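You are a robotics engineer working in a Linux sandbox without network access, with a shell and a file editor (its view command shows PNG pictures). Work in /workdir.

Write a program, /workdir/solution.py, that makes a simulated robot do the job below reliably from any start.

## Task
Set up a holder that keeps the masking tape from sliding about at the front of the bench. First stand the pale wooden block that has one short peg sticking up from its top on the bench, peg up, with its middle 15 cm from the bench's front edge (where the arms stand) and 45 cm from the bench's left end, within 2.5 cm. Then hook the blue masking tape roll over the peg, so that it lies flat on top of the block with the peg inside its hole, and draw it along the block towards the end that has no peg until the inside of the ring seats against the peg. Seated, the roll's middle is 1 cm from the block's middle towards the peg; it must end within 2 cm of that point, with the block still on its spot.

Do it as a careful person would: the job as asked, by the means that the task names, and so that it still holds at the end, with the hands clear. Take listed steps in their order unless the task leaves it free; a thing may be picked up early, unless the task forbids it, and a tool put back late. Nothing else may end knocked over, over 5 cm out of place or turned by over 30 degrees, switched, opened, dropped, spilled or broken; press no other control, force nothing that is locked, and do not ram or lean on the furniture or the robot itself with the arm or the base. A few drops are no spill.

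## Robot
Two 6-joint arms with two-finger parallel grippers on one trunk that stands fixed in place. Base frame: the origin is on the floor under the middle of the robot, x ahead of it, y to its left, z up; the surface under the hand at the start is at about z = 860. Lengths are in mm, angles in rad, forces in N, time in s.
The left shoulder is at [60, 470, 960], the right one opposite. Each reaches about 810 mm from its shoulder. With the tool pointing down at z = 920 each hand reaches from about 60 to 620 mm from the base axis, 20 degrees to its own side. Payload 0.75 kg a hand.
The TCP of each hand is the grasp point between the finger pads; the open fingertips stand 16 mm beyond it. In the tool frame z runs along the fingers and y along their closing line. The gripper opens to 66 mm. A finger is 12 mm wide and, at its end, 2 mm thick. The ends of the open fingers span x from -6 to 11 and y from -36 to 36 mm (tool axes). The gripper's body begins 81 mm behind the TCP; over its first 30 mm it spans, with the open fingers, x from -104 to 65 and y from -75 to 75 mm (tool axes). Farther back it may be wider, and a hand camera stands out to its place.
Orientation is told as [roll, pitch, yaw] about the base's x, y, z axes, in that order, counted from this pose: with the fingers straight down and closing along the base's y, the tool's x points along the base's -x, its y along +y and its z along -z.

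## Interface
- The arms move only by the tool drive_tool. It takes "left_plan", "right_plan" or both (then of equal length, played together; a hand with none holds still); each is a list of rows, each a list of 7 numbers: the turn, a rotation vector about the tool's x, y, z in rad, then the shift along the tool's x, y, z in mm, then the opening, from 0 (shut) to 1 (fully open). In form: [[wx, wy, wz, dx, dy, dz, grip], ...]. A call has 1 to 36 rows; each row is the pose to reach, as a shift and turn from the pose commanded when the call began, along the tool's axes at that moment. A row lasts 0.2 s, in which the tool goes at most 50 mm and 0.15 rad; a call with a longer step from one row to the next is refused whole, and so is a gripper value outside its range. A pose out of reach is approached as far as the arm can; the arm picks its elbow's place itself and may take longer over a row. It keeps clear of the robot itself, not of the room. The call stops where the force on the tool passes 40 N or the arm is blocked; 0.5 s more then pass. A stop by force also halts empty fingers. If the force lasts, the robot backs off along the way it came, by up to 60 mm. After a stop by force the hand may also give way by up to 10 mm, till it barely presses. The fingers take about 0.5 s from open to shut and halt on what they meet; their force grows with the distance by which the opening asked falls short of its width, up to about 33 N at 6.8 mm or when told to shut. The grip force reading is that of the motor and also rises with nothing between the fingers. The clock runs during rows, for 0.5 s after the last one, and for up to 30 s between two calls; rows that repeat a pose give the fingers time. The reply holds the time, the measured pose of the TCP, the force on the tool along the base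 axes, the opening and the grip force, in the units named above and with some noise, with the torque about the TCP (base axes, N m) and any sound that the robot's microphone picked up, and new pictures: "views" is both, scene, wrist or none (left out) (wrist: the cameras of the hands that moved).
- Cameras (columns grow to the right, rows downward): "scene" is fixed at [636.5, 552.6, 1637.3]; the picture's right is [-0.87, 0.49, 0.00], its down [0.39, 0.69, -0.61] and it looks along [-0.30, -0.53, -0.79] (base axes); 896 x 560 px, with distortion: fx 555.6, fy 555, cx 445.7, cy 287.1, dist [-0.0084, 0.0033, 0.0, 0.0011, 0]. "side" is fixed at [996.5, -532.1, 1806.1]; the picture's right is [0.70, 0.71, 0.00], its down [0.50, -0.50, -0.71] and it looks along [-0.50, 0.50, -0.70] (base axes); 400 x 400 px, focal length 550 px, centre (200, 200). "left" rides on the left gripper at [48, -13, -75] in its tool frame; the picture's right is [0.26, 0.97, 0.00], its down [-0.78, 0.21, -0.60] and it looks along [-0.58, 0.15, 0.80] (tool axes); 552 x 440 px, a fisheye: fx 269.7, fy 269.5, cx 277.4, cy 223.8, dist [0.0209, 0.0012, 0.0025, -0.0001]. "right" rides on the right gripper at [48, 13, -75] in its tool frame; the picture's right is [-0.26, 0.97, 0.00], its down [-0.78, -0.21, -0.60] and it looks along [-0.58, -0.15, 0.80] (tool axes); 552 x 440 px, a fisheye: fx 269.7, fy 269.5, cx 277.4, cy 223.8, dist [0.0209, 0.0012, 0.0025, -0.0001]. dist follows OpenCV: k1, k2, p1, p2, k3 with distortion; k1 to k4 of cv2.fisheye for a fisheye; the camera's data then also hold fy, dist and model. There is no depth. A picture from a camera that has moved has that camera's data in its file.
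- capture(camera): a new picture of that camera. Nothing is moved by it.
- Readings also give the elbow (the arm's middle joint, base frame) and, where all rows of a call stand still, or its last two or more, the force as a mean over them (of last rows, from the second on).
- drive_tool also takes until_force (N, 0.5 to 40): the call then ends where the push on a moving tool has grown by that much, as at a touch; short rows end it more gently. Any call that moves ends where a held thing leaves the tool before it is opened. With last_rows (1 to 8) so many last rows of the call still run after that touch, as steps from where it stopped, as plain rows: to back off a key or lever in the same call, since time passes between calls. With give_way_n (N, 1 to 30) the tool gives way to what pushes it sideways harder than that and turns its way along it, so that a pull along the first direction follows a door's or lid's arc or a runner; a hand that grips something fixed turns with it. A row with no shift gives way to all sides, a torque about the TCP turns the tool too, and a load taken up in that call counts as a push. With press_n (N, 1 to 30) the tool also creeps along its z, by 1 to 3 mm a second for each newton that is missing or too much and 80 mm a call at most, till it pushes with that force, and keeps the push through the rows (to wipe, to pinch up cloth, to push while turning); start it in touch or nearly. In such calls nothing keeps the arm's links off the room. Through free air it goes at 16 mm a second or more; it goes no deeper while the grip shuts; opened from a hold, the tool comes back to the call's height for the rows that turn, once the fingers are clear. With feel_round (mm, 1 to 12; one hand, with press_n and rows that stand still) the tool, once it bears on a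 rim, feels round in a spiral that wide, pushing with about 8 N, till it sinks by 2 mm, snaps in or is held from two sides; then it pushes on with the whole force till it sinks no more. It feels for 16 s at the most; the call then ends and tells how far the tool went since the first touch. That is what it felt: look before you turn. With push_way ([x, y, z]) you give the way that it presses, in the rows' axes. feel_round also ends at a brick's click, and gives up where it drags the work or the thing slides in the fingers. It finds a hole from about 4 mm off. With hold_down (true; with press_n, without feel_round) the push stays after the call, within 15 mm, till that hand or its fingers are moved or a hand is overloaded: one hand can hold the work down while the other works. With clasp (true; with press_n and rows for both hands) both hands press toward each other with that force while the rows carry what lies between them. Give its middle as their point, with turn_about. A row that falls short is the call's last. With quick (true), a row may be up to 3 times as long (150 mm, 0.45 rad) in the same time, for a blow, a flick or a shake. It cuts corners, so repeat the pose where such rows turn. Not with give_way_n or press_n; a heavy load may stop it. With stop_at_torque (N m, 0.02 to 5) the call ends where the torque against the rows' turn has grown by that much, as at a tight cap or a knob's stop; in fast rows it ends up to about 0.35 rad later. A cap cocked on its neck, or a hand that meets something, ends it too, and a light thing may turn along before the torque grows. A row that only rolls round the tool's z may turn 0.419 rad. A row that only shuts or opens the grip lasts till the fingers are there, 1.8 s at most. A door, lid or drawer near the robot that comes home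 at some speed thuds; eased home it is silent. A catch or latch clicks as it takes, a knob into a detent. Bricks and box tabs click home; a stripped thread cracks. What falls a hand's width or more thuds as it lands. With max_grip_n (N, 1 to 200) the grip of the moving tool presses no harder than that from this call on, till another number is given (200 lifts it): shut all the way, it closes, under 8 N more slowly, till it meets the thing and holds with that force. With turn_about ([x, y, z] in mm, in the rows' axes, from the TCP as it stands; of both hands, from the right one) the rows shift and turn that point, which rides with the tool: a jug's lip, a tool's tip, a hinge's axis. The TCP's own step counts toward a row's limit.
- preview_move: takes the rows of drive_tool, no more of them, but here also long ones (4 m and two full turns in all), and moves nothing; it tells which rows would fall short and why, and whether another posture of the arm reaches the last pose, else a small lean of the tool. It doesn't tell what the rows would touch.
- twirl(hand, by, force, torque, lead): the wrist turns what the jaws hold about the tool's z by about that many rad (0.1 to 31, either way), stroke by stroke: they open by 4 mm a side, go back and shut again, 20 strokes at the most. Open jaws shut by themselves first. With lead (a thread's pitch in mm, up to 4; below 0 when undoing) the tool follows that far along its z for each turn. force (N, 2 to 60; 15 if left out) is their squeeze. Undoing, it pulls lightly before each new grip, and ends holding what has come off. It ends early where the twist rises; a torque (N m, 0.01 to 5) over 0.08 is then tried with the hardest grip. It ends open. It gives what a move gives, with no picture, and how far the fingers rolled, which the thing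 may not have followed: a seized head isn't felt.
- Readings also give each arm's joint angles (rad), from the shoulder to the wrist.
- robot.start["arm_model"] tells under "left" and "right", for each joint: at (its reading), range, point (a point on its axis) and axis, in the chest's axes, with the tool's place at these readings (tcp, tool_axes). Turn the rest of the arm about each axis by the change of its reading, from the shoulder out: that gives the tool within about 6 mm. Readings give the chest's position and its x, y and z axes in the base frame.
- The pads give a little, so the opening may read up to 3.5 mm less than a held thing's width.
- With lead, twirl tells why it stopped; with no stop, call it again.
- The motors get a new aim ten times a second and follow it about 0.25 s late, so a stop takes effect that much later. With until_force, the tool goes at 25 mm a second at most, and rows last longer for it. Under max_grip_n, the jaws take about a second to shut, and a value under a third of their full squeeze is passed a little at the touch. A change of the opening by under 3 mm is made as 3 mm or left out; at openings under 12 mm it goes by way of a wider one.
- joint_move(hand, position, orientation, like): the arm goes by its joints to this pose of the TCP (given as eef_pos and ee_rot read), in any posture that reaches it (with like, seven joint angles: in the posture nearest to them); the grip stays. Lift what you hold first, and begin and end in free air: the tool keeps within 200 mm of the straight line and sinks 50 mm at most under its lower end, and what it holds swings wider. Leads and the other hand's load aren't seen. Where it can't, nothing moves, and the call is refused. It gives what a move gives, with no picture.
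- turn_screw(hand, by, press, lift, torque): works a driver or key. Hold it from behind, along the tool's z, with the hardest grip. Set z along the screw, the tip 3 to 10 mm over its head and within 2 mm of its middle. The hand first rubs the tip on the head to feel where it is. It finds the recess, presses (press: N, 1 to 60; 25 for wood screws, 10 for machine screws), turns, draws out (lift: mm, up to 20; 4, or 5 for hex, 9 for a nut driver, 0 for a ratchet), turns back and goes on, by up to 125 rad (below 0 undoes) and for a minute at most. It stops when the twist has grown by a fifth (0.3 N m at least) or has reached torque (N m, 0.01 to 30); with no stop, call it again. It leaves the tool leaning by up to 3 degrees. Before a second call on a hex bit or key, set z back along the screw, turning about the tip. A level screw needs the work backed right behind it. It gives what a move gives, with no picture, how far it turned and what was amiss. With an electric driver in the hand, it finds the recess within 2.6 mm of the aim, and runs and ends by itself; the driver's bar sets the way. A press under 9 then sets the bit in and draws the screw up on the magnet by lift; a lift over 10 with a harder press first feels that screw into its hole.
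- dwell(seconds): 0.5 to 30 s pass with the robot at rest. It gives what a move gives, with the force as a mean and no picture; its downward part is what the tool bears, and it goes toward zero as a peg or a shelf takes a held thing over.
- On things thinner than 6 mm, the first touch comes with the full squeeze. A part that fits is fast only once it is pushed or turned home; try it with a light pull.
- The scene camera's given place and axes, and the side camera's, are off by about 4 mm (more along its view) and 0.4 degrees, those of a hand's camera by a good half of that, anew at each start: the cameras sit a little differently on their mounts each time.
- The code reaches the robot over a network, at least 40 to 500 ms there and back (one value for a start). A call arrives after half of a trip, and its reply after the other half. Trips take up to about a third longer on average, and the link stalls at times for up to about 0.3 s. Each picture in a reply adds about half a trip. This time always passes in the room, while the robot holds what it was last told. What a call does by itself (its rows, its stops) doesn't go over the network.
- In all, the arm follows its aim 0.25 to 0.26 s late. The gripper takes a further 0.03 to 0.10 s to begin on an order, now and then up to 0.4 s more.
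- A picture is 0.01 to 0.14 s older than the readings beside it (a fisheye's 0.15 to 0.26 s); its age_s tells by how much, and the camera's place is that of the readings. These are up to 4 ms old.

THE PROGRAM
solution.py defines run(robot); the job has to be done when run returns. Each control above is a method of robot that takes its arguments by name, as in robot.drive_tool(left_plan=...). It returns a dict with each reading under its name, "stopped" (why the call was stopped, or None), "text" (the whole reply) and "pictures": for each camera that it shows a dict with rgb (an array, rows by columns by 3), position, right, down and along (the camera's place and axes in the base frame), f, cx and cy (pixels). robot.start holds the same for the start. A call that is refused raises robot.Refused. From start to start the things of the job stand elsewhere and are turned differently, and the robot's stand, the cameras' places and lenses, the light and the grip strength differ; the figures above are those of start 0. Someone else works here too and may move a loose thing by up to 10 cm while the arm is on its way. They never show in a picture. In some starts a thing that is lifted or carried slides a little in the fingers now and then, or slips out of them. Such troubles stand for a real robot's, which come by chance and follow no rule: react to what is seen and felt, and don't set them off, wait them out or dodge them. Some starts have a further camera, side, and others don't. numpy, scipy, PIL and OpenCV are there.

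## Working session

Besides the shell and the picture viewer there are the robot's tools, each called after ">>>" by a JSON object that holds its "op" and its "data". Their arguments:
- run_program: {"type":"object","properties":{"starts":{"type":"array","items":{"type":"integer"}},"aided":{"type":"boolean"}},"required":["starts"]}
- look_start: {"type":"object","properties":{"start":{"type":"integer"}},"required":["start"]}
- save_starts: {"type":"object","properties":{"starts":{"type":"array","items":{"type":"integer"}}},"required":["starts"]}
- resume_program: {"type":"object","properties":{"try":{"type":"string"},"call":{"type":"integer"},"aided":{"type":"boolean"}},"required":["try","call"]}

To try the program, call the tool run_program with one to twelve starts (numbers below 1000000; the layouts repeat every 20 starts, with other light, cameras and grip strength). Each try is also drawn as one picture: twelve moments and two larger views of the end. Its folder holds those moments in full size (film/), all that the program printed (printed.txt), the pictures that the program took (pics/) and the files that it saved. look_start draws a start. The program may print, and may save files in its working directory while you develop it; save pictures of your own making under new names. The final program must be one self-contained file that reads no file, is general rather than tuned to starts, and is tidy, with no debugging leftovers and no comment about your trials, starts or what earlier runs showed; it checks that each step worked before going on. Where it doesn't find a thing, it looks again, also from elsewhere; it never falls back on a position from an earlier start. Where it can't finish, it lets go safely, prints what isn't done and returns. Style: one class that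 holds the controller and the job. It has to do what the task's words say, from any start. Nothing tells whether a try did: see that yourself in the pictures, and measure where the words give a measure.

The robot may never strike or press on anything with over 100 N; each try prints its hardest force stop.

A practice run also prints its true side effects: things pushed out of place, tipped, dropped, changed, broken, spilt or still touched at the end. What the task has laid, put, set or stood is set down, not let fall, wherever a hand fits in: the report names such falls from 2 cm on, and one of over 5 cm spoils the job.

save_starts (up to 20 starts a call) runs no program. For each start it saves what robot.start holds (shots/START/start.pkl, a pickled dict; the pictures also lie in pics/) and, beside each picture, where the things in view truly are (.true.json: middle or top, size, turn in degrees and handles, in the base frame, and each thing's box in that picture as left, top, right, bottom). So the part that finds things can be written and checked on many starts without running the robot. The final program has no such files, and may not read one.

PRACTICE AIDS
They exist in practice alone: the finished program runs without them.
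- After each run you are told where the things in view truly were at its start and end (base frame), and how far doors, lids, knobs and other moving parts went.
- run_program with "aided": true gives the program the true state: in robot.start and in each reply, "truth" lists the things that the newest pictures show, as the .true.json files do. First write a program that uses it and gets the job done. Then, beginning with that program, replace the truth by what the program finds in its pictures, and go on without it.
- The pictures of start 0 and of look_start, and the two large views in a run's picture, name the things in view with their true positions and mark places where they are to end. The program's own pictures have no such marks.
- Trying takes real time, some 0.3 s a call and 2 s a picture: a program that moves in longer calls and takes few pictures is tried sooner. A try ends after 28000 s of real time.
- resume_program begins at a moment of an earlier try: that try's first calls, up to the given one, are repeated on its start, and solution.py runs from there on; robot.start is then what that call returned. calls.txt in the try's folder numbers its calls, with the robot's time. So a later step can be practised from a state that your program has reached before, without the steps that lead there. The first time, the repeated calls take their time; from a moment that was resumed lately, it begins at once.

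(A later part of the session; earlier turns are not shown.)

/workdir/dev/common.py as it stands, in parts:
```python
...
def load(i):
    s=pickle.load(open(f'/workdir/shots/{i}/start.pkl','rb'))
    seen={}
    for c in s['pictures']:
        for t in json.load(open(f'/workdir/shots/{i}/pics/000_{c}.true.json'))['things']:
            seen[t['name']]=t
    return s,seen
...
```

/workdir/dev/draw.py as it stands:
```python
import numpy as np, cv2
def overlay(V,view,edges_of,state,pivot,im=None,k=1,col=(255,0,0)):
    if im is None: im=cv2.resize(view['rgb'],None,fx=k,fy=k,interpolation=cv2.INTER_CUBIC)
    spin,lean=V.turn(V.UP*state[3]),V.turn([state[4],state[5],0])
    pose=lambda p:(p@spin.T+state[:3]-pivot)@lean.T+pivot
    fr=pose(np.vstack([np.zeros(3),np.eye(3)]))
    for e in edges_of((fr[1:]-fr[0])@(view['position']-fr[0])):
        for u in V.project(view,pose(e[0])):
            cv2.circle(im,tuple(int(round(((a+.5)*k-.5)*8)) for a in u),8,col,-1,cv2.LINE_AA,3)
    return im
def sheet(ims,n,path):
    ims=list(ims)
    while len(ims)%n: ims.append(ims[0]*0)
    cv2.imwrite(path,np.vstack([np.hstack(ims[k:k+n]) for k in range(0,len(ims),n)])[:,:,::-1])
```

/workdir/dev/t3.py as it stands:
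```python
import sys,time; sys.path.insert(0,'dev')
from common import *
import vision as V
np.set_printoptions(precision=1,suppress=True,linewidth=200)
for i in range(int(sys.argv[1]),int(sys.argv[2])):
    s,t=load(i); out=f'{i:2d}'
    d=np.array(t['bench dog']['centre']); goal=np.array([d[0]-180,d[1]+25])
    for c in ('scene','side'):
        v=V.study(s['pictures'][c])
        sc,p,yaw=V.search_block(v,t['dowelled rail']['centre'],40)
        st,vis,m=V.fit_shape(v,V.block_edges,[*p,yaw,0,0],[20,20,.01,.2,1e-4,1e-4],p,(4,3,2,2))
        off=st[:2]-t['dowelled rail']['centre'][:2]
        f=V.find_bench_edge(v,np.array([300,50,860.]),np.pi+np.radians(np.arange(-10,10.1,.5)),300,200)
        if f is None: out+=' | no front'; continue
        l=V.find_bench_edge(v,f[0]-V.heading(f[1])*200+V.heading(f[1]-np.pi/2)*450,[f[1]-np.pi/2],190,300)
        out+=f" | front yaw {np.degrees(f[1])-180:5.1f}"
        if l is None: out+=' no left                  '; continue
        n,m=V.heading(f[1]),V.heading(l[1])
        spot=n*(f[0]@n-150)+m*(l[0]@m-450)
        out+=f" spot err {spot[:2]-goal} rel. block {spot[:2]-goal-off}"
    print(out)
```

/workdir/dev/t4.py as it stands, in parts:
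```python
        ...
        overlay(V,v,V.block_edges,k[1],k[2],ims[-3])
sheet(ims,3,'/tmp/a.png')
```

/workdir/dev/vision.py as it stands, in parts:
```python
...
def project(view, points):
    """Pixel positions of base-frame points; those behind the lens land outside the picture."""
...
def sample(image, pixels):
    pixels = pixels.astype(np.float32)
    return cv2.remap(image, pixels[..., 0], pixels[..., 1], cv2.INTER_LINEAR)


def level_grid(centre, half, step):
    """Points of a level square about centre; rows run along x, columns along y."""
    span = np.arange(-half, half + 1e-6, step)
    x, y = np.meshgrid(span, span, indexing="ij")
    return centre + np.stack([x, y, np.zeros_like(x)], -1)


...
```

```bash
cd /workdir; cat > dev/goals.py <<'E'
import sys; sys.path.insert(0,'/workdir/dev')
from common import load
import numpy as np
def goal(i):
    s,t=load(i%20); d=np.array(t['bench dog']['centre']); return np.array([d[0]-180,d[1]+25])
if __name__=='__main__':
    for i in range(60):
        s,t=load(i); print(i,goal(i),t['dowelled rail']['centre'],t.get('masking tape',{}).get('centre'),t.get('front of the bench',{}).get('top'),np.round(s['pictures']['scene']['position']),list(s['pictures']))
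E
python dev/goals.py; sleep 60; cat /tmp/t1.txt
```

```text
0 [470. 100.] [456.0, -132.0, 880.0] [570.0, 314.0, 872.0] [450.0, -450.0, 860.0] [ 636.  553. 1637.] ['scene', 'right', 'left', 'side']
1 [420.  50.] [354.0, -218.0, 880.0] [436.0, 247.0, 872.0] [400.0, -500.0, 860.0] [ 999. -686. 1621.] ['scene', 'right', 'left', 'side']
2 [420.   0.] [343.0, -187.0, 880.0] [377.0, 217.0, 872.0] [400.0, -550.0, 860.0] [ 986.  628. 1615.] ['scene', 'right', 'left', 'side']
3 [420.  50.] [414.0, -96.0, 880.0] [348.0, 333.0, 872.0] [400.0, -500.0, 860.0] [ 866.  420. 1500.] ['scene', 'right', 'left', 'side']
4 [420.  50.] [465.0, -143.0, 880.0] [412.0, 274.0, 872.0] [400.0, -500.0, 860.0] [1082.  386. 2004.] ['scene', 'right', 'left', 'side']
5 [470.   0.] [389.0, -258.0, 880.0] [403.0, 226.0, 872.0] [450.0, -550.0, 860.0] [ 660. -568. 1516.] ['scene', 'right', 'left', 'side']
6 [470. 100.] [516.0, -23.0, 880.0] [560.0, 279.0, 872.0] [450.0, -450.0, 860.0] [ 696. -723. 1797.] ['scene', 'right', 'left', 'side']
7 [470.  50.] [362.0, -86.0, 880.0] [412.0, 290.0, 872.0] [450.0, -500.0, 860.0] [ 894.  154. 1500.] ['scene', 'right', 'left', 'side']
8 [470.   0.] [401.0, -224.0, 880.0] [473.0, 152.0, 872.0] [450.0, -550.0, 860.0] [ 720.  255. 1616.] ['scene', 'right', 'left', 'side']
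9 [420.  50.] [308.0, -96.0, 880.0] [375.0, 345.0, 872.0] None [ 908.   10. 1474.] ['scene', 'right', 'left', 'side']
10 [420.  50.] [427.0, -195.0, 880.0] [384.0, 290.0, 872.0] [400.0, -500.0, 860.0] [ 776. -480. 1463.] ['scene', 'right', 'left', 'side']
11 [370.  50.] [442.0, -188.0, 880.0] [325.0, 242.0, 872.0] [350.0, -500.0, 860.0] [ 796.  -71. 1658.] ['scene', 'right', 'left', 'side']
12 [470.  50.] [352.0, -144.0, 880.0] [436.0, 283.0, 872.0] [450.0, -500.0, 860.0] [ 650. -330. 1611.] ['scene', 'right', 'left', 'side']
13 [470.  50.] [413.0, 17.0, 880.0] [511.0, 329.0, 872.0] [450.0, -500.0, 860.0] [ 853. -157. 1531.] ['scene', 'right', 'left', 'side']
14 [420.  50.] [368.0, -156.0, 880.0] [436.0, 287.0, 872.0] [400.0, -500.0, 860.0] [ 679. -461. 1492.] ['scene', 'right', 'left', 'side']
15 [420.  50.] [305.0, -252.0, 880.0] [432.0, 208.0, 872.0] [400.0, -500.0, 860.0] [ 668. -484. 1561.] ['scene', 'right', 'left', 'side']
16 [470.  50.] [394.0, -132.0, 880.0] [469.0, 259.0, 872.0] [450.0, -500.0, 860.0] [ 475.  519. 1623.] ['scene', 'right', 'left', 'side']
17 [470.  50.] [460.0, -125.0, 880.0] [512.0, 277.0, 872.0] [450.0, -500.0, 860.0] [1056.  216. 1414.] ['scene', 'right', 'left', 'side']
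18 [420.  50.] [391.0, -58.0, 880.0] [406.0, 239.0, 872.0] [400.0, -500.0, 860.0] [ 674. -144. 1621.] ['scene', 'right', 'left', 'side']
19 [420.   0.] [414.0, -151.0, 880.0] [479.0, 165.0, 872.0] [400.0, -550.0, 860.0] [ 701.  293. 1603.] ['scene', 'right', 'left', 'side']
20 [470. 100.] [456.0, -132.0, 880.0] [570.0, 314.0, 872.0] [450.0, -450.0, 860.0] [ 974. -385. 1855.] ['scene', 'right', 'left', 'side']
21 [420.  50.] [354.0, -218.0, 880.0] [436.0, 247.0, 872.0] [400.0, -500.0, 860.0] [ 526.  483. 1625.] ['scene', 'right', 'left', 'side']
22 [420.   0.] [343.0, -187.0, 880.0] [377.0, 217.0, 872.0] [400.0, -550.0, 860.0] [ 797.  245. 1532.] ['scene', 'right', 'left', 'side']
23 [420.  50.] [414.0, -96.0, 880.0] [348.0, 333.0, 872.0] [400.0, -500.0, 860.0] [ 971.  646. 1798.] ['scene', 'right', 'left', 'side']
24 [420.  50.] [465.0, -143.0, 880.0] [412.0, 274.0, 872.0] [400.0, -500.0, 860.0] [ 864.  358. 1689.] ['scene', 'right', 'left', 'side']
25 [470.   0.] [389.0, -258.0, 880.0] [403.0, 226.0, 872.0] [450.0, -550.0, 860.0] [ 699.  286. 1677.] ['scene', 'right', 'left', 'side']
26 [470. 100.] [516.0, -23.0, 880.0] [560.0, 279.0, 872.0] [450.0, -450.0, 860.0] [ 826. -884. 1572.] ['scene', 'right', 'left', 'side']
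27 [470.  50.] [362.0, -86.0, 880.0] [412.0, 290.0, 872.0] None [ 703. -435. 1391.] ['scene', 'right', 'left', 'side']
28 [470.   0.] [401.0, -224.0, 880.0] [473.0, 152.0, 872.0] [450.0, -550.0, 860.0] [ 740. -380. 1583.] ['scene', 'right', 'left', 'side']
29 [420.  50.] [308.0, -96.0, 880.0] [375.0, 345.0, 872.0] None [ 815. -294. 1418.] ['scene', 'right', 'left', 'side']
30 [420.  50.] [427.0, -195.0, 880.0] [384.0, 290.0, 872.0] [400.0, -500.0, 860.0] [ 930.  854. 1618.] ['scene', 'right', 'left', 'side']
31 [370.  50.] [442.0, -188.0, 880.0] [325.0, 242.0, 872.0] [350.0, -500.0, 860.0] [ 613.  596. 1504.] ['scene', 'right', 'left', 'side']
32 [470.  50.] [352.0, -144.0, 880.0] [436.0, 283.0, 872.0] [450.0, -500.0, 860.0] [ 770.   -2. 1654.] ['scene', 'right', 'left', 'side']
33 [470.  50.] [413.0, 17.0, 880.0] [511.0, 329.0, 872.0] [450.0, -500.0, 860.0] [ 662.  589. 1597.] ['scene', 'right', 'left', 'side']
34 [420.  50.] [368.0, -156.0, 880.0] [436.0, 287.0, 872.0] [400.0, -500.0, 860.0] [ 859.  171. 1590.] ['scene', 'right', 'left', 'side']
35 [420.  50.] [305.0, -252.0, 880.0] [432.0, 208.0, 872.0] [400.0, -500.0, 860.0] [ 625.  274. 1684.] ['scene', 'right', 'left', 'side']
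36 [470.  50.] [394.0, -132.0, 880.0] [469.0, 259.0, 872.0] [450.0, -500.0, 860.0] [1000. -312. 1849.] ['scene', 'right', 'left', 'side']
37 [470.  50.] [460.0, -125.0, 880.0] [512.0, 277.0, 872.0] [450.0, -500.0, 860.0] [ 900. -341. 1448.] ['scene', 'right', 'left', 'side']
38 [420.  50.] [391.0, -58.0, 880.0] [406.0, 239.0, 872.0] [400.0, -500.0, 860.0] [ 731.  233. 1606.] ['scene', 'right', 'left', 'side']
39 [420.   0.] [414.0, -151.0, 880.0] [479.0, 165.0, 872.0] [400.0, -550.0, 860.0] [1070. -251. 1801.] ['scene', 'right', 'left', 'side']
40 [470. 100.] [456.0, -132.0, 880.0] [570.0, 314.0, 872.0] [450.0, -450.0, 860.0] [ 690.  670. 1498.] ['scene', 'right', 'left', 'side']
41 [420.  50.] [354.0, -218.0, 880.0] [436.0, 247.0, 872.0] [400.0, -500.0, 860.0] [ 688. -535. 1470.] ['scene', 'right', 'left', 'side']
42 [420.   0.] [343.0, -187.0, 880.0] [377.0, 217.0, 872.0] [400.0, -550.0, 860.0] [ 717.  292. 1583.] ['scene', 'right', 'left', 'side']
43 [420.  50.] [414.0, -96.0, 880.0] [348.0, 333.0, 872.0] [400.0, -500.0, 860.0] [ 867. -511. 1762.] ['scene', 'right', 'left', 'side']
44 [420.  50.] [465.0, -143.0, 880.0] [412.0, 274.0, 872.0] [400.0, -500.0, 860.0] [1020. -139. 1760.] ['scene', 'right', 'left', 'side']
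45 [470.   0.] [389.0, -258.0, 880.0] [403.0, 226.0, 872.0] [450.0, -550.0, 860.0] [ 836.  853. 1592.] ['scene', 'right', 'left', 'side']
46 [470. 100.] [516.0, -23.0, 880.0] [560.0, 279.0, 872.0] [450.0, -450.0, 860.0] [1074.  149. 1698.] ['scene', 'right', 'left', 'side']
47 [470.  50.] [362.0, -86.0, 880.0] [412.0, 290.0, 872.0] [450.0, -500.0, 860.0] [ 733.  315. 1616.] ['scene', 'right', 'left', 'side']
48 [470.   0.] [401.0, -224.0, 880.0] [473.0, 152.0, 872.0] [450.0, -550.0, 860.0] [ 875.  123. 1543.] ['scene', 'right', 'left', 'side']
49 [420.  50.] [308.0, -96.0, 880.0] [375.0, 345.0, 872.0] [400.0, -500.0, 860.0] [ 749.  244. 1644.] ['scene', 'right', 'left', 'side']
50 [420.  50.] [427.0, -195.0, 880.0] [384.0, 290.0, 872.0] [400.0, -500.0, 860.0] [ 606. -504. 1573.] ['scene', 'right', 'left', 'side']
51 [370.  50.] [442.0, -188.0, 880.0] [325.0, 242.0, 872.0] [350.0, -500.0, 860.0] [ 741.  462. 1538.] ['scene', 'right', 'left', 'side']
52 [470.  50.] [352.0, -144.0, 880.0] [436.0, 283.0, 872.0] None [ 817.   43. 1619.] ['scene', 'right', 'left', 'side']
53 [470.  50.] [413.0, 17.0, 880.0] [511.0, 329.0, 872.0] [450.0, -500.0, 860.0] [ 850.  384. 1584.] ['scene', 'right', 'left', 'side']
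54 [420.  50.] [368.0, -156.0, 880.0] [436.0, 287.0, 872.0] [400.0, -500.0, 860.0] [1008. -550. 1692.] ['scene', 'right', 'left', 'side']
55 [420.  50.] [305.0, -252.0, 880.0] [432.0, 208.0, 872.0] [400.0, -500.0, 860.0] [ 731.  363. 1559.] ['scene', 'right', 'left', 'side']
56 [470.  50.] [394.0, -132.0, 880.0] [469.0, 259.0, 872.0] [450.0, -500.0, 860.0] [ 870. -156. 1537.] ['scene', 'right', 'left', 'side']
57 [470.  50.] [460.0, -125.0, 880.0] [512.0, 277.0, 872.0] [450.0, -500.0, 860.0] [1067.  605. 1914.] ['scene', 'right', 'left', 'side']
58 [420.  50.] [391.0, -58.0, 880.0] [406.0, 239.0, 872.0] [400.0, -500.0, 860.0] [1168.  -21. 1672.] ['scene', 'right', 'left', 'side']
59 [420.   0.] [414.0, -151.0, 880.0] [479.0, 165.0, 872.0] [400.0, -550.0, 860.0] [ 920.   20. 1492.] ['scene', 'right', 'left', 'side']
```

```bash
cd /workdir; sed -i "s/d=np.array(t\['bench dog'\]\['centre'\]); goal=np.array(\[d\[0\]-180,d\[1\]+25\])/goal=G(i)/; s/^import vision as V/import vision as V\nfrom goals import goal as G/" dev/t3.py; OMP_NUM_THREADS=1 python dev/t3.py 36 60; sleep 30; cat /tmp/t1.txt
```

```text
36 | front yaw  -0.1 spot err [-1.  -2.1] rel. block [ 0.4 -4. ] | front yaw   0.0 no left                  
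37 | front yaw  -0.4 spot err [2.7 3.8] rel. block [0.6 0. ] | front yaw   0.1 spot err [-5.   0.8] rel. block [-0.9 -3. ]
38 | front yaw   0.2 spot err [  0.4 -11. ] rel. block [-0.2 -3.9] | front yaw   0.1 spot err [-0.4 -8. ] rel. block [-0.1 -4.9]
39 | front yaw  -0.0 spot err [ 0.4 -3.4] rel. block [-0.3 -1.1] | front yaw  -0.1 no left                  
40 | front yaw  -0.1 no left                   | front yaw   0.3 spot err [-4.2  6.6] rel. block [-2.  4.]
41 | front yaw   0.2 spot err [-3.2  2.9] rel. block [-0.4  0.8] | front yaw  -0.2 no left                  
42 | front yaw   0.1 no left                   | front yaw  -0.0 spot err [1.7 9.1] rel. block [-0.4  7.2]
43 | front yaw   0.4 spot err [-8.6 11.1] rel. block [-2.4  3.9] | front yaw  -0.3 no left                  
44 | front yaw   0.7 spot err [-10.1   2.9] rel. block [-4.8  5.1] | front yaw   0.2 spot err [-6. 10.] rel. block [-2.1  3.8]
45 | front yaw  -0.3 no left                   | front yaw  -0.0 spot err [-1.9 -5.5] rel. block [-0.6 -2.6]
46 | front yaw   0.3 no left                   | front yaw   0.1 spot err [1.4 2.8] rel. block [-0.3 -0.4]
47 | front yaw   0.1 spot err [ 3.4 -0.5] rel. block [-3.  -0.6] | front yaw  -0.7 spot err [-11.1   2.4] rel. block [-2.5  0.2]
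48 | front yaw   0.5 spot err [-2.8 -3.6] rel. block [-2.2  0.1] | front yaw  -0.1 spot err [ 2.8 -4.8] rel. block [ 0.5 -1.9]
49 | front yaw  -0.2 spot err [-2.7 -8.9] rel. block [ 0.6 -3.8] | front yaw  -0.1 spot err [-0.1 -7.9] rel. block [ 0.5 -5.7]
50 | front yaw   0.5 spot err [ 0.9 -7.7] rel. block [-2.2 -3. ] | front yaw  -0.1 no left                  
51 | front yaw   0.5 no left                   | front yaw   0.1 spot err [ 0.6 -1.3] rel. block [-1.5 -1.9]
52 | front yaw  -0.1 spot err [ 5.2 -9.6] rel. block [  0.6 -10. ] | front yaw  -0.3 spot err [-3.5  1.8] rel. block [0.3 0.4]
53 | front yaw  -0.3 spot err [-11.3   0.2] rel. block [-1.5  2.6] | front yaw   0.2 spot err [-6.3  5.1] rel. block [-0.6  0.1]
54 | front yaw   0.0 spot err [ 5.  -4.2] rel. block [ 0.5 -2. ] | front yaw  -0.1 no left                  
55 | front yaw  -0.7 no left                   | front yaw   0.2 spot err [1.3 3.2] rel. block [-1.3  2.2]
56 | front yaw  -0.3 spot err [ 0.1 -7.8] rel. block [ 1.1 -6.7] | front yaw   0.1 no left                  
57 | front yaw   0.2 spot err [11.3 -1.5] rel. block [0.3 3.8] | front yaw  -0.1 spot err [-2.6 -7.8] rel. block [-0.5 -0.3]
58 | front yaw  -0.2 spot err [-8.  -1.1] rel. block [-1.1  0.9] | front yaw  -0.2 no left                  
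59 | front yaw  -0.5 spot err [8.1 0.2] rel. block [ 1.3 -1.5] | front yaw  -0.2 spot err [-6.6 -3.8] rel. block [-0.1 -1.4]
20 | B 1.00 1.00 0.99 [ 3.7 -0.7] -89.8 R 0.80 1.00 1.00 [-0.4 -0.1] | B 0.91 1.00 1.00 [-0.9  2.2] -89.9 R 0.76 1.00 0.97 [-0.7  2.4] 1.5
21 | B 1.00 1.00 0.98 [-2.3  1.6] -89.9 R 0.88 1.00 0.96 [-3.9 -2.5] | B 1.00 1.00 0.91 [-6.9  5. ] -89.9 R 0.69 1.00 1.00 [-8.1  7.9] 1.6
22 | B 1.00 1.00 0.99 [ 2.9 -1.7] -89.8 R 0.90 1.00 1.00 [3.  2.3] | B 1.00 1.00 1.00 [ 0.5 -1.6] -89.9 R 0.78 1.00 0.98 [-0.3 -2.3] 1.7
23 | B 1.00 1.00 0.99 [-6.6 -0.5] -90.0 R 0.87 1.00 0.98 [-4.7 -1.5] | B 1.00 1.00 0.99 [-3.3  1.3] -90.3 R 0.71 1.00 1.00 [-3.3  3.3] 1.5
24 | B 1.00 1.00 1.00 [-2.6 -6. ] -89.8 R 0.90 1.00 1.00 [-3.5 -5.4] | B 1.00 1.00 0.91 [-6.3 -3.4] -89.7 R 0.80 1.00 1.00 [-9.1 -1.2] 1.5
25 | B 1.00 1.00 1.00 [7.2 8.7] -89.7 R 0.91 1.00 1.00 [2.5 4.6] | B 1.00 1.00 0.99 [-4.4 -6.3] -90.2 R 0.81 1.00 1.00 [-2.1 -6.3] 2.1
26 | B 0.96 1.00 0.92 [ 9.2 -7.7] -90.5 R 0.77 1.00 1.00 [ 10.3 -14. ] | B 0.86 1.00 0.90 [-2.  -4.4] -89.7 R 0.59 1.00 1.00 [-3.3 -2.5] 2.3
27 | B 1.00 1.00 0.90 [-0.2 -3.5] -90.4 R 0.77 1.00 1.00 [ 1.1 -9.8] | B 1.00 1.00 1.00 [0.1 1.8] -90.0 R 0.86 0.92 1.00 [-1.5 -0.3] 1.8
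28 | B 1.00 1.00 0.88 [-4.7 -3.2] -90.0 R 0.84 1.00 1.00 [-5.  -2.7] | B 0.99 1.00 1.00 [-1.8  0.8] -90.0 R 0.88 1.00 1.00 [-1.6  1.4] 1.9
29 | B 1.00 1.00 0.91 [-0.  -1.1] -89.7 R 0.83 1.00 1.00 [-1.   0.7] | B 1.00 1.00 1.00 [-4.2 -5.4] -90.3 R 0.89 1.00 1.00 [-2.8 -3.4] 2.4
30 | B 0.99 1.00 0.95 [-1.5  8.1] -89.5 R 0.86 1.00 1.00 [-4.1  4.2] | B 0.98 1.00 0.98 [-2.4 -1.3] -89.7 R 0.75 1.00 1.00 [-5.4  0.8] 2.3
31 | B 0.97 1.00 0.98 [-6.8 -5.9] -90.4 R 0.90 1.00 1.00 [-4.3 -1.6] | B 1.00 1.00 0.94 [-3.6  3.1] -90.0 R 0.66 1.00 1.00 [-6.5  5.6] 2.5
32 | B 1.00 1.00 1.00 [ 3.1 -0.3] -90.0 R 0.86 1.00 1.00 [3.  2.9] | B 0.92 1.00 0.97 [ 4.8 -1.6] -90.0 R 0.65 1.00 0.98 [ 3.4 -3.4] 1.3
33 | B 1.00 1.00 0.99 [0.9 4.6] -90.0 R 0.88 1.00 1.00 [1.1 5.9] | B 1.00 1.00 0.90 [-2.9  1.9] -89.9 R 0.78 1.00 1.00 [-2.5  4.3] 2.2
34 | B 1.00 1.00 1.00 [-5.7 -3.6] -90.4 R 0.89 1.00 1.00 [-2.9 -1.8] | B 1.00 1.00 1.00 [-2.8 -2. ] -90.3 R 0.78 1.00 1.00 [-1.6 -1.6] 2.1
35 | B 1.00 1.00 1.00 [-10.5  -7.9] -90.1 R 0.85 1.00 1.00 [-8.7 -1.4] | B 1.00 1.00 0.87 [-2.4  0.1] -89.7 R 0.45 1.00 0.98 [-3.3  1.7] 2.0
36 | B 1.00 1.00 0.89 [-1.5  1.9] -90.1 R 0.85 1.00 1.00 [-1.5  1.2] | B 0.85 1.00 0.94 [-0.9 -2.9] -90.3 R 0.82 1.00 0.97 [-0.6 -1.8] 2.2
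37 | B 1.00 1.00 0.85 [2.1 2.2] -90.3 R 0.86 1.00 1.00 [5.2 5.1] | B 0.89 1.00 0.98 [-4.1  3.8] -90.1 R 0.75 1.00 0.97 [-4.3  3.1] 2.2
38 | B 1.00 1.00 1.00 [ 0.7 -7. ] -89.8 R 0.90 1.00 1.00 [-0.7 -7.5] | B 1.00 1.00 1.00 [-0.3 -3. ] -90.1 R 0.82 1.00 0.98 [-1.4 -4.4] 2.0
39 | B 1.00 1.00 1.00 [ 0.7 -2.3] -90.3 R 0.84 1.00 1.00 [ 0.7 -1.7] | B 1.00 1.00 0.99 [ 0.1 -5.8] -90.2 R 0.85 0.90 0.97 [ 0.2 -5.8] 1.3
40 | B 1.00 1.00 0.97 [-8.4 -5.3] -90.1 R 0.79 1.00 1.00 [-8.2 -6.5] | B 1.00 1.00 1.00 [-2.2  2.6] -89.7 R 0.75 1.00 1.00 [-4.1  6. ] 1.3
41 | B 1.00 1.00 0.98 [-2.8  2.1] -89.8 R 0.80 1.00 1.00 [-4.5  3.7] | B 0.59 1.00 0.48 [-5.8 -2.4] -90.0 R 0.73 1.00 1.00 [-3.1 -0.2] 1.3
42 | B 1.00 1.00 0.99 [-1.6  2.1] -90.0 R 0.88 1.00 1.00 [-2.2  4.8] | B 1.00 1.00 0.97 [2.1 1.9] -90.2 R 0.74 1.00 1.00 [2.8 7.3] 2.0
43 | B 1.00 1.00 0.88 [-6.1  7.2] -89.6 R 0.77 1.00 1.00 [-9.7 11. ] | B 1.00 1.00 0.95 [6.4 3.4] -90.2 R 0.56 1.00 0.98 [8.6 7.4] 2.1
44 | B 1.00 1.00 1.00 [-5.2 -2.2] -89.2 R 0.83 1.00 1.00 [-11.2   1.9] | B 0.95 1.00 0.93 [-3.9  6.2] -89.7 R 0.55 1.00 1.00 [-6.7 11.4] 2.1
45 | B 0.99 1.00 0.96 [-5.3 -9.1] -90.6 R 0.85 1.00 1.00 [-3. -5.] | B 1.00 1.00 0.99 [-1.3 -2.8] -90.0 R 0.75 1.00 1.00 [-1.4 -3.7] 1.8
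46 | B 1.00 1.00 1.00 [-8.3  6.1] -89.7 R 0.88 1.00 1.00 [-9.   8.7] | B 0.95 1.00 0.92 [1.8 3.2] -89.9 R 0.74 1.00 1.00 [1.6 4.3] 2.1
47 | B 1.00 1.00 0.99 [6.4 0.1] -89.5 R 0.90 1.00 1.00 [2.7 0.9] | B 0.97 1.00 1.00 [-8.5  2.2] -90.0 R 0.79 1.00 0.98 [-7.9  3.9] 2.2
48 | B 1.00 1.00 1.00 [-0.6 -3.8] -89.7 R 0.90 1.00 1.00 [-3.6 -3.1] | B 0.92 1.00 0.98 [ 2.3 -2.9] -90.5 R 0.77 1.00 0.98 [ 3.2 -2.6] 1.8
49 | B 1.00 1.00 1.00 [-3.3 -5.1] -90.2 R 0.90 1.00 1.00 [-1.8 -5.8] | B 1.00 1.00 0.89 [-0.6 -2.2] -90.0 R 0.70 1.00 1.00 [-0.8 -4.9] 1.5
50 | B 1.00 1.00 0.96 [ 3.1 -4.7] -89.6 R 0.79 1.00 1.00 [-1.4 -5.7] | B 0.94 1.00 0.96 [ 0.6 -3.3] -90.2 R 0.82 1.00 1.00 [ 1.3 -4.5] 1.7
51 | B 1.00 1.00 1.00 [ 5.4 -1.5] -89.6 R 0.91 1.00 1.00 [ 1.  -1.2] | B 0.78 0.96 0.51 [374.5  77.7] 65.3 R 0.55 1.00 0.98 [1.1 0.2] 1.3
52 | B 1.00 1.00 1.00 [4.6 0.5] -90.1 R 0.90 1.00 1.00 [ 4.  -4.6] | B 1.00 1.00 0.94 [-3.8  1.4] -90.0 R 0.63 1.00 0.86 [-4.9  2.4] 1.8
53 | B 1.00 1.00 0.97 [-9.8 -2.4] -90.4 R 0.89 1.00 1.00 [-6.9  1.2] | B 0.97 1.00 1.00 [-5.6  5. ] -89.7 R 0.79 1.00 1.00 [-6.8  6.3] 1.4
54 | B 1.00 1.00 0.97 [ 4.5 -2.2] -89.9 R 0.80 1.00 1.00 [ 3.5 -2.4] | B 0.98 1.00 0.96 [ 3.4 -3.2] -90.1 R 0.82 1.00 1.00 [ 3.7 -2.2] 1.6
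55 | B 1.00 1.00 0.99 [-13.1  -5.5] -90.6 R 0.89 1.00 1.00 [-7. -2.] | B 1.00 1.00 0.99 [2.6 1. ] -89.8 R 0.62 1.00 1.00 [1.4 2.8] 1.3
56 | B 1.00 1.00 0.97 [-1. -1.] -90.2 R 0.87 1.00 1.00 [ 0.5 -3.4] | B 0.97 1.00 0.85 [ 1.7 -4.4] -89.8 R 0.79 1.00 1.00 [ 1.2 -1.2] 1.3
57 | B 1.00 1.00 0.98 [11.  -5.3] -89.9 R 0.84 1.00 1.00 [ 9.6 -6.4] | B 0.95 1.00 1.00 [-2.  -7.4] -89.9 R 0.53 1.00 1.00 [-0.8 -5.9] 1.3
58 | B 0.97 1.00 0.92 [-6.9 -2. ] -90.6 R 0.86 1.00 1.00 [-5.9 -0. ] | B 0.98 1.00 0.94 [-2.5 -1.3] -90.2 R 0.78 1.00 0.95 [-1.4  0.2] 2.0
59 | B 1.00 1.00 0.99 [6.8 1.6] -90.4 R 0.91 1.00 1.00 [9.4 2. ] | B 0.97 1.00 0.99 [-6.5 -2.4] -90.0 R 0.82 1.00 0.99 [-5.3 -2.3] 1.6
```

```bash
cd /workdir; python - <<'E'
import sys; sys.path.insert(0,'dev')
from common import *
from draw import sheet
ims=[]
for i in (25,26,27,46,52,31):
    s,t=load(i); im=cv2.resize(s['pictures']['scene']['rgb'],(640,400)); cv2.putText(im,str(i),(5,25),0,.8,(255,255,0),2); ims.append(im)
sheet(ims,2,'/tmp/a.png')
ims=[]
for i in (25,41,51,35):
    s,t=load(i); im=cv2.resize(s['pictures']['side']['rgb'],(600,600)); cv2.putText(im,str(i),(5,25),0,.8,(255,255,0),2); ims.append(im)
sheet(ims,2,'/tmp/b.png')
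E
```

```text
(no output)
```

View /tmp/a.png

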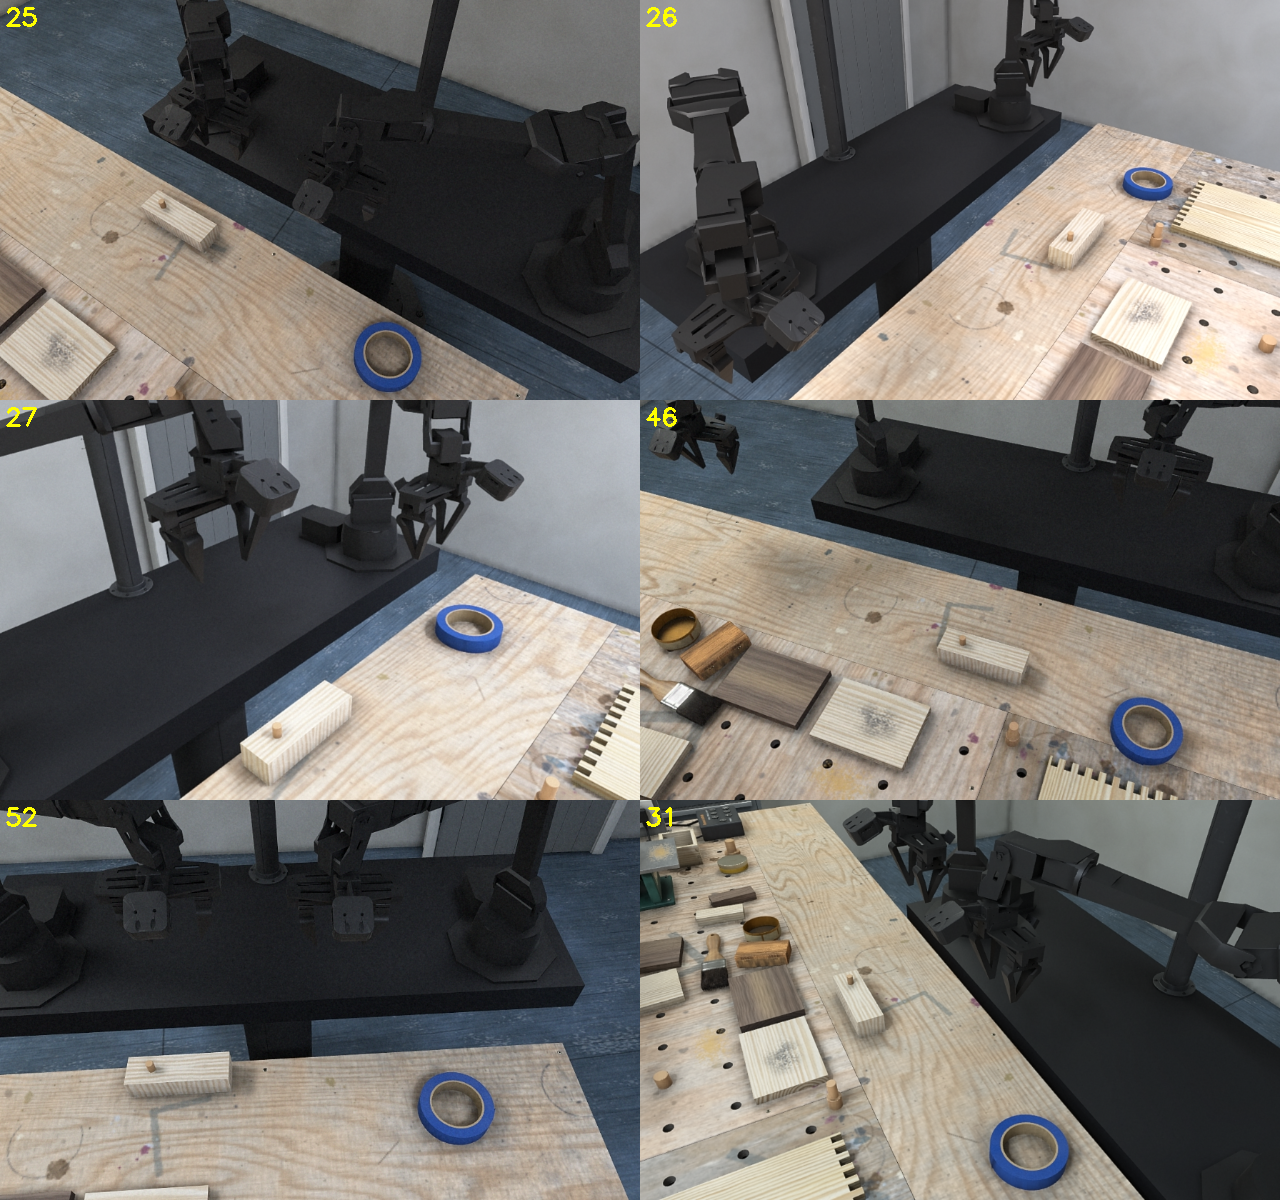

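View /tmp/b.png

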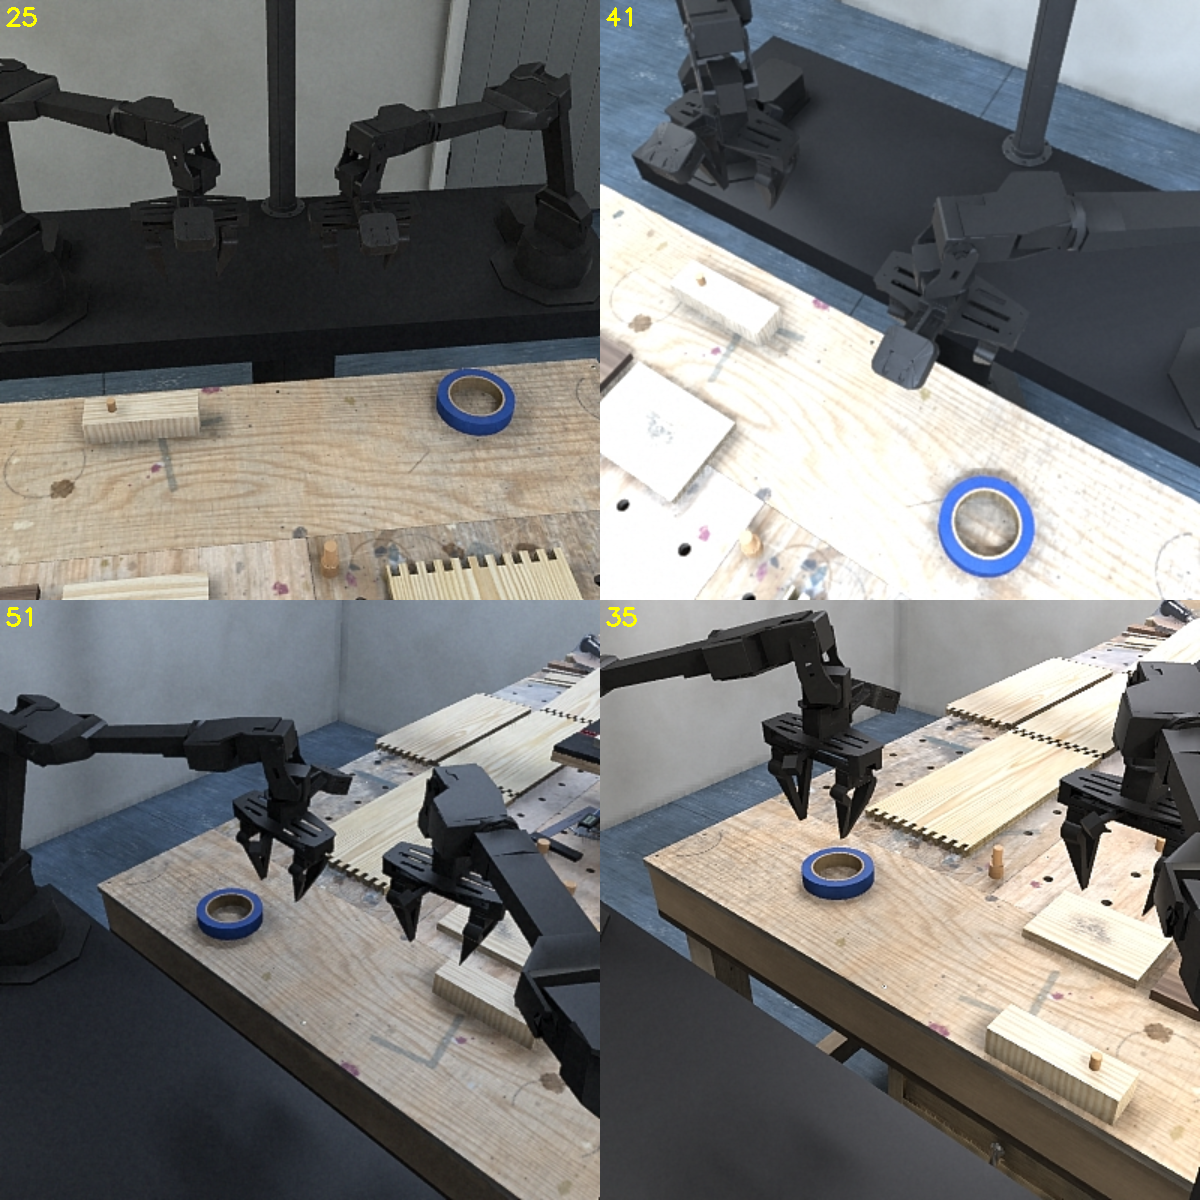

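```bash
cd /workdir; cat dev/t2.py; python - <<'E'
import sys; sys.path.insert(0,'dev')
from common import *
from draw import sheet
import vision as V
rows=[]
for i in range(60):
    s,t=load(i)
    for c in ('scene','side','left','right'):
        p=s['pictures'][c]
        sp=V.sample(p['rgb'].astype(np.float32),V.project(p,V.level_grid(np.array([500.,0,860]),400,8))).reshape(-1,3)
        sp=sp[sp[:,0]>0]; br=sp[sp[:,0]>=0.7*np.percentile(sp[:,0],90)]
        rows.append((c,i,*np.median(br,0),(br[:,0]>=253).mean(),(br[:,2]>=253).mean()))
for c in ('scene','side','left','right'):
    r=sorted([x for x in rows if x[0]==c],key=lambda x:-x[2])
    print(c); 
    for x in r[:5]+r[-2:]: print('  ',x[1],np.round(x[2:],2))
hand=sorted([x for x in rows if x[0] in('left','right')],key=lambda x:-x[2])
ims=[]
for x in hand[:6]+hand[-3:]:
    im=load(x[1])[0]['pictures'][x[0]]['rgb'].copy(); cv2.putText(im,f'{x[1]} {x[0]}',(5,25),0,.8,(255,255,0),2); ims.append(im)
sheet(ims,3,'/tmp/a.png')
E
```

```text
import sys,time; sys.path.insert(0,'dev')
from common import *
import vision as V
from draw import *
from scipy.spatial.transform import Rotation as Rot
np.set_printoptions(precision=1,suppress=True,linewidth=200)
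DOWN=np.diag([-1.,1.,-1.])
L=pickle.load(open('runs/002_start0/log.pkl','rb'))
ims=[]
for tag,r in L:
    if tag[0] not in 'BT' or not r.get('pictures'): continue
    h='right' if tag[0]=='B' else 'left'
    tcp=np.array(r[h+'_eef_pos']); R=Rot.from_euler('xyz',r[h+'_ee_rot']).as_matrix()@DOWN
    v=V.without_fingers(V.study(r['pictures'][h]),tcp,R,66)
    T={t['name']:t for t in r['truth']}
    if h=='right':
        sc,p,yaw=V.search_block(v,tcp,130); E=V.block_edges; tr=T['dowelled rail']['centre']
    else:
        sc,p=V.search_roll(v,np.r_[tcp[:2],860],130); yaw=0; E=V.roll_edges; tr=T['masking tape']['centre']
    st,vis,m=V.fit_shape(v,E,[*p,yaw,0,0],[25,25,8,.2 if h=='right' else 1e-4,.07,.07],tcp)
    print(f'{tag:12s} {sc:.2f} {vis:.2f} {m:.2f}','search',p[:2]-tr[:2],'fit',st[:3]-[*tr[:2],860],np.degrees(st[3:]))
    im=v['rgb'].copy(); im[v['clear']<.5]//=2; im[v['clear']<.5,1]+=50
    ims.append(overlay(V,v,E,st,tcp,im))
sheet([ims[i] for i in (0,1,4,5,7,9,11,12,13)],3,'/tmp/a.png')
scene
   12 [2.2953e+02 2.0466e+02 1.8729e+02 7.0000e-02 0.0000e+00]
   27 [228.67 215.97 201.93   0.     0.  ]
   26 [2.2687e+02 2.0617e+02 1.8839e+02 1.1000e-01 0.0000e+00]
   57 [2.2623e+02 2.0793e+02 1.9483e+02 1.0000e-02 0.0000e+00]
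   55 [219.42 211.33 196.73   0.     0.  ]
   24 [154.89 142.06 130.24   0.     0.  ]
   19 [129.7  116.8  106.19   0.     0.  ]
side
   41 [254.32 253.9  246.12   0.64   0.32]
   12 [2.5212e+02 2.3261e+02 2.1016e+02 4.5000e-01 1.0000e-02]
   27 [2.4307e+02 2.2679e+02 2.1790e+02 1.3000e-01 1.0000e-02]
   57 [2.3438e+02 2.1817e+02 2.0616e+02 1.1000e-01 0.0000e+00]
   35 [2.3181e+02 2.1190e+02 1.9006e+02 1.6000e-01 0.0000e+00]
   59 [159.93 147.97 135.87   0.     0.  ]
   4 [141.29 135.97 123.     0.     0.  ]
left
   5 [254.83 254.69 253.56   0.8    0.53]
   26 [254.53 254.   248.11   0.74   0.38]
   45 [2.5426e+02 2.5107e+02 2.4078e+02 6.4000e-01 2.4000e-01]
   16 [254.14 254.05 253.81   0.69   0.63]
   37 [254.03 252.97 251.62   0.65   0.42]
   6 [184.95 180.39 171.64   0.     0.  ]
   11 [163.28 151.37 143.91   0.     0.  ]
right
   57 [254.3  253.48 246.34   0.68   0.43]
   47 [254.25 253.81 253.56   0.7    0.57]
   39 [253.67 252.35 246.31   0.56   0.33]
   56 [2.5334e+02 2.4204e+02 2.2269e+02 5.2000e-01 1.0000e-02]
   32 [2.5253e+02 2.4234e+02 2.3222e+02 4.8000e-01 1.0000e-01]
   6 [161.43 141.33 120.51   0.     0.  ]
   22 [157.96 150.03 137.02   0.     0.  ]
```

View /tmp/a.png

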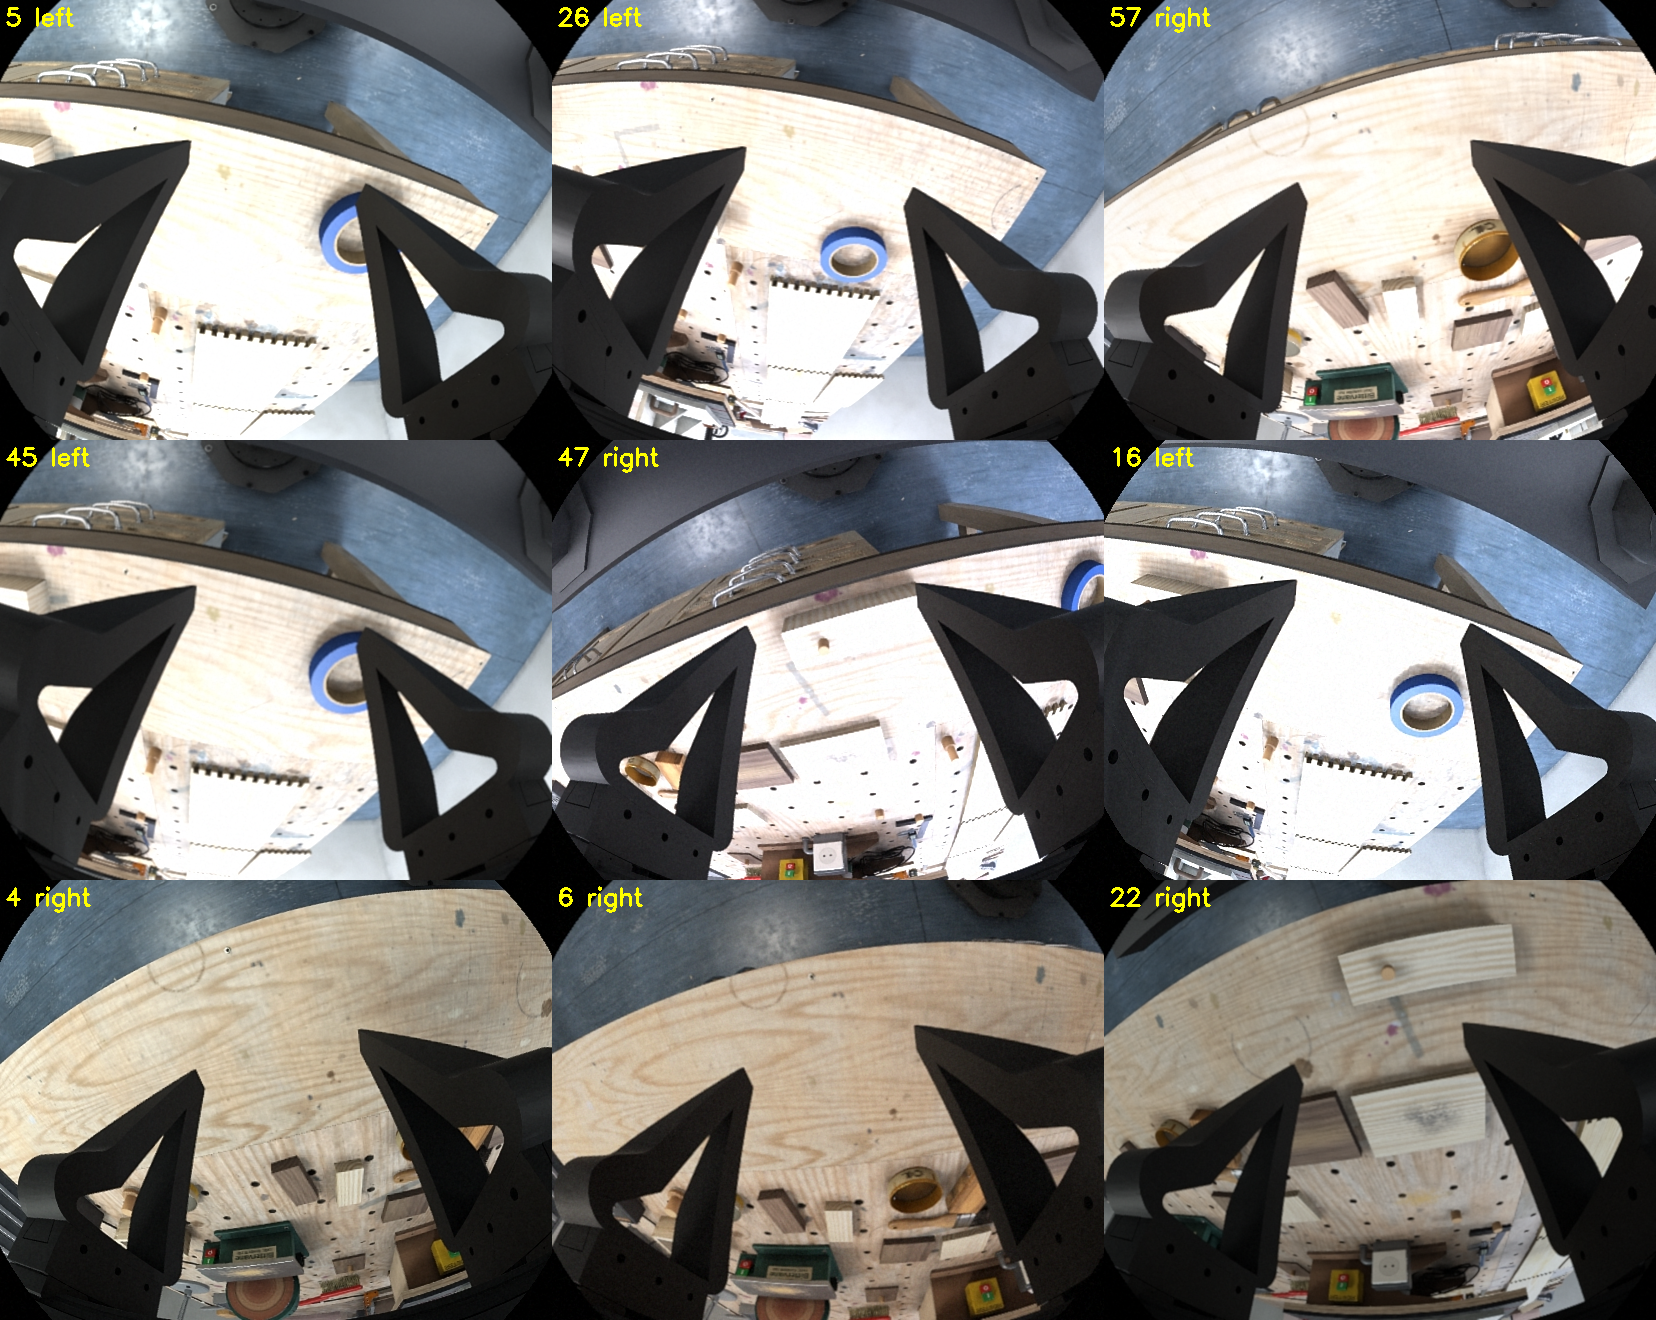

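```bash
cd /workdir; cat > /tmp/c.py <<'E'
import sys; sys.path.insert(0,'/workdir/dev')
from common import *
import vision as V
np.set_printoptions(precision=2,suppress=True,linewidth=200)
rows=[]
for i in range(60):
    s,t=load(i)
    for c in ('scene','side','left','right'):
        p=s['pictures'][c]
        rgb=cv2.GaussianBlur(p['rgb'].astype(np.float32),(0,0),.7)+4
        sp=V.sample(rgb,V.project(p,V.level_grid(np.array([500.,0,860]),400,8))).reshape(-1,3)
        sp=sp[sp[:,0]>0]; br=np.median(sp[sp[:,0]>=0.7*np.percentile(sp[:,0],90)],0)
        r=rgb/br
        bg=np.log(r[...,2]/r[...,1]); brr=np.log(r[...,2]/r[...,0]); ok=r.max(-1)>0.33
        u=V.project(p,np.array(t['masking tape']['centre'])); 
        Y,X=np.indices(bg.shape); near=np.hypot(X-u[0],Y-u[1])<75
        tape=near&ok&(bg>0.36)&(r[...,2]>.45)
        floor=~near&ok&(brr>0.2)
        if tape.sum()>300 and floor.sum()>500:
            rows.append((i,c,br[1],*np.percentile(bg[tape],[25,50]),*np.percentile(bg[floor],[50,99]),np.median(brr[tape]),*np.percentile(brr[floor],[50,99])))
rows.sort(key=lambda x:x[4])
for x in rows[:14]+rows[-3:]: print(x[0],x[1],np.array(x[2:]))
print(np.percentile([x[6] for x in rows],[50,90,100]))
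E
python /tmp/c.py
```

```text
55 left [245.55   0.38   0.4    0.19   0.24   0.66   0.39   0.49]
48 left [234.5    0.39   0.4    0.2    0.24   0.67   0.41   0.49]
5 left [258.56   0.39   0.42   0.15   0.18   0.68   0.34   0.4 ]
45 left [254.16   0.39   0.43   0.2    0.23   0.68   0.4    0.45]
53 left [216.74   0.4    0.43   0.23   0.26   0.73   0.48   0.53]
56 left [244.     0.38   0.43   0.19   0.23   0.69   0.38   0.45]
20 left [227.77   0.4    0.44   0.22   0.25   0.72   0.45   0.5 ]
33 left [212.19   0.41   0.44   0.22   0.25   0.72   0.45   0.5 ]
57 left [226.98   0.38   0.44   0.2    0.24   0.75   0.4    0.47]
28 left [212.32   0.43   0.45   0.2    0.26   0.73   0.42   0.53]
59 left [222.31   0.44   0.45   0.22   0.26   0.74   0.47   0.53]
41 left [248.76   0.41   0.45   0.2    0.25   0.73   0.41   0.5 ]
19 left [223.88   0.43   0.46   0.21   0.25   0.72   0.42   0.48]
40 left [224.48   0.43   0.46   0.22   0.25   0.79   0.46   0.53]
25 scene [162.39   0.72   0.77   0.22   0.3    1.34   0.47   0.59]
24 scene [145.64   0.73   0.77   0.17   0.3    1.35   0.3    0.61]
51 scene [173.16   0.74   0.77   0.11   0.27   1.38   0.22   0.55]
[0.27 0.3  0.33]
```

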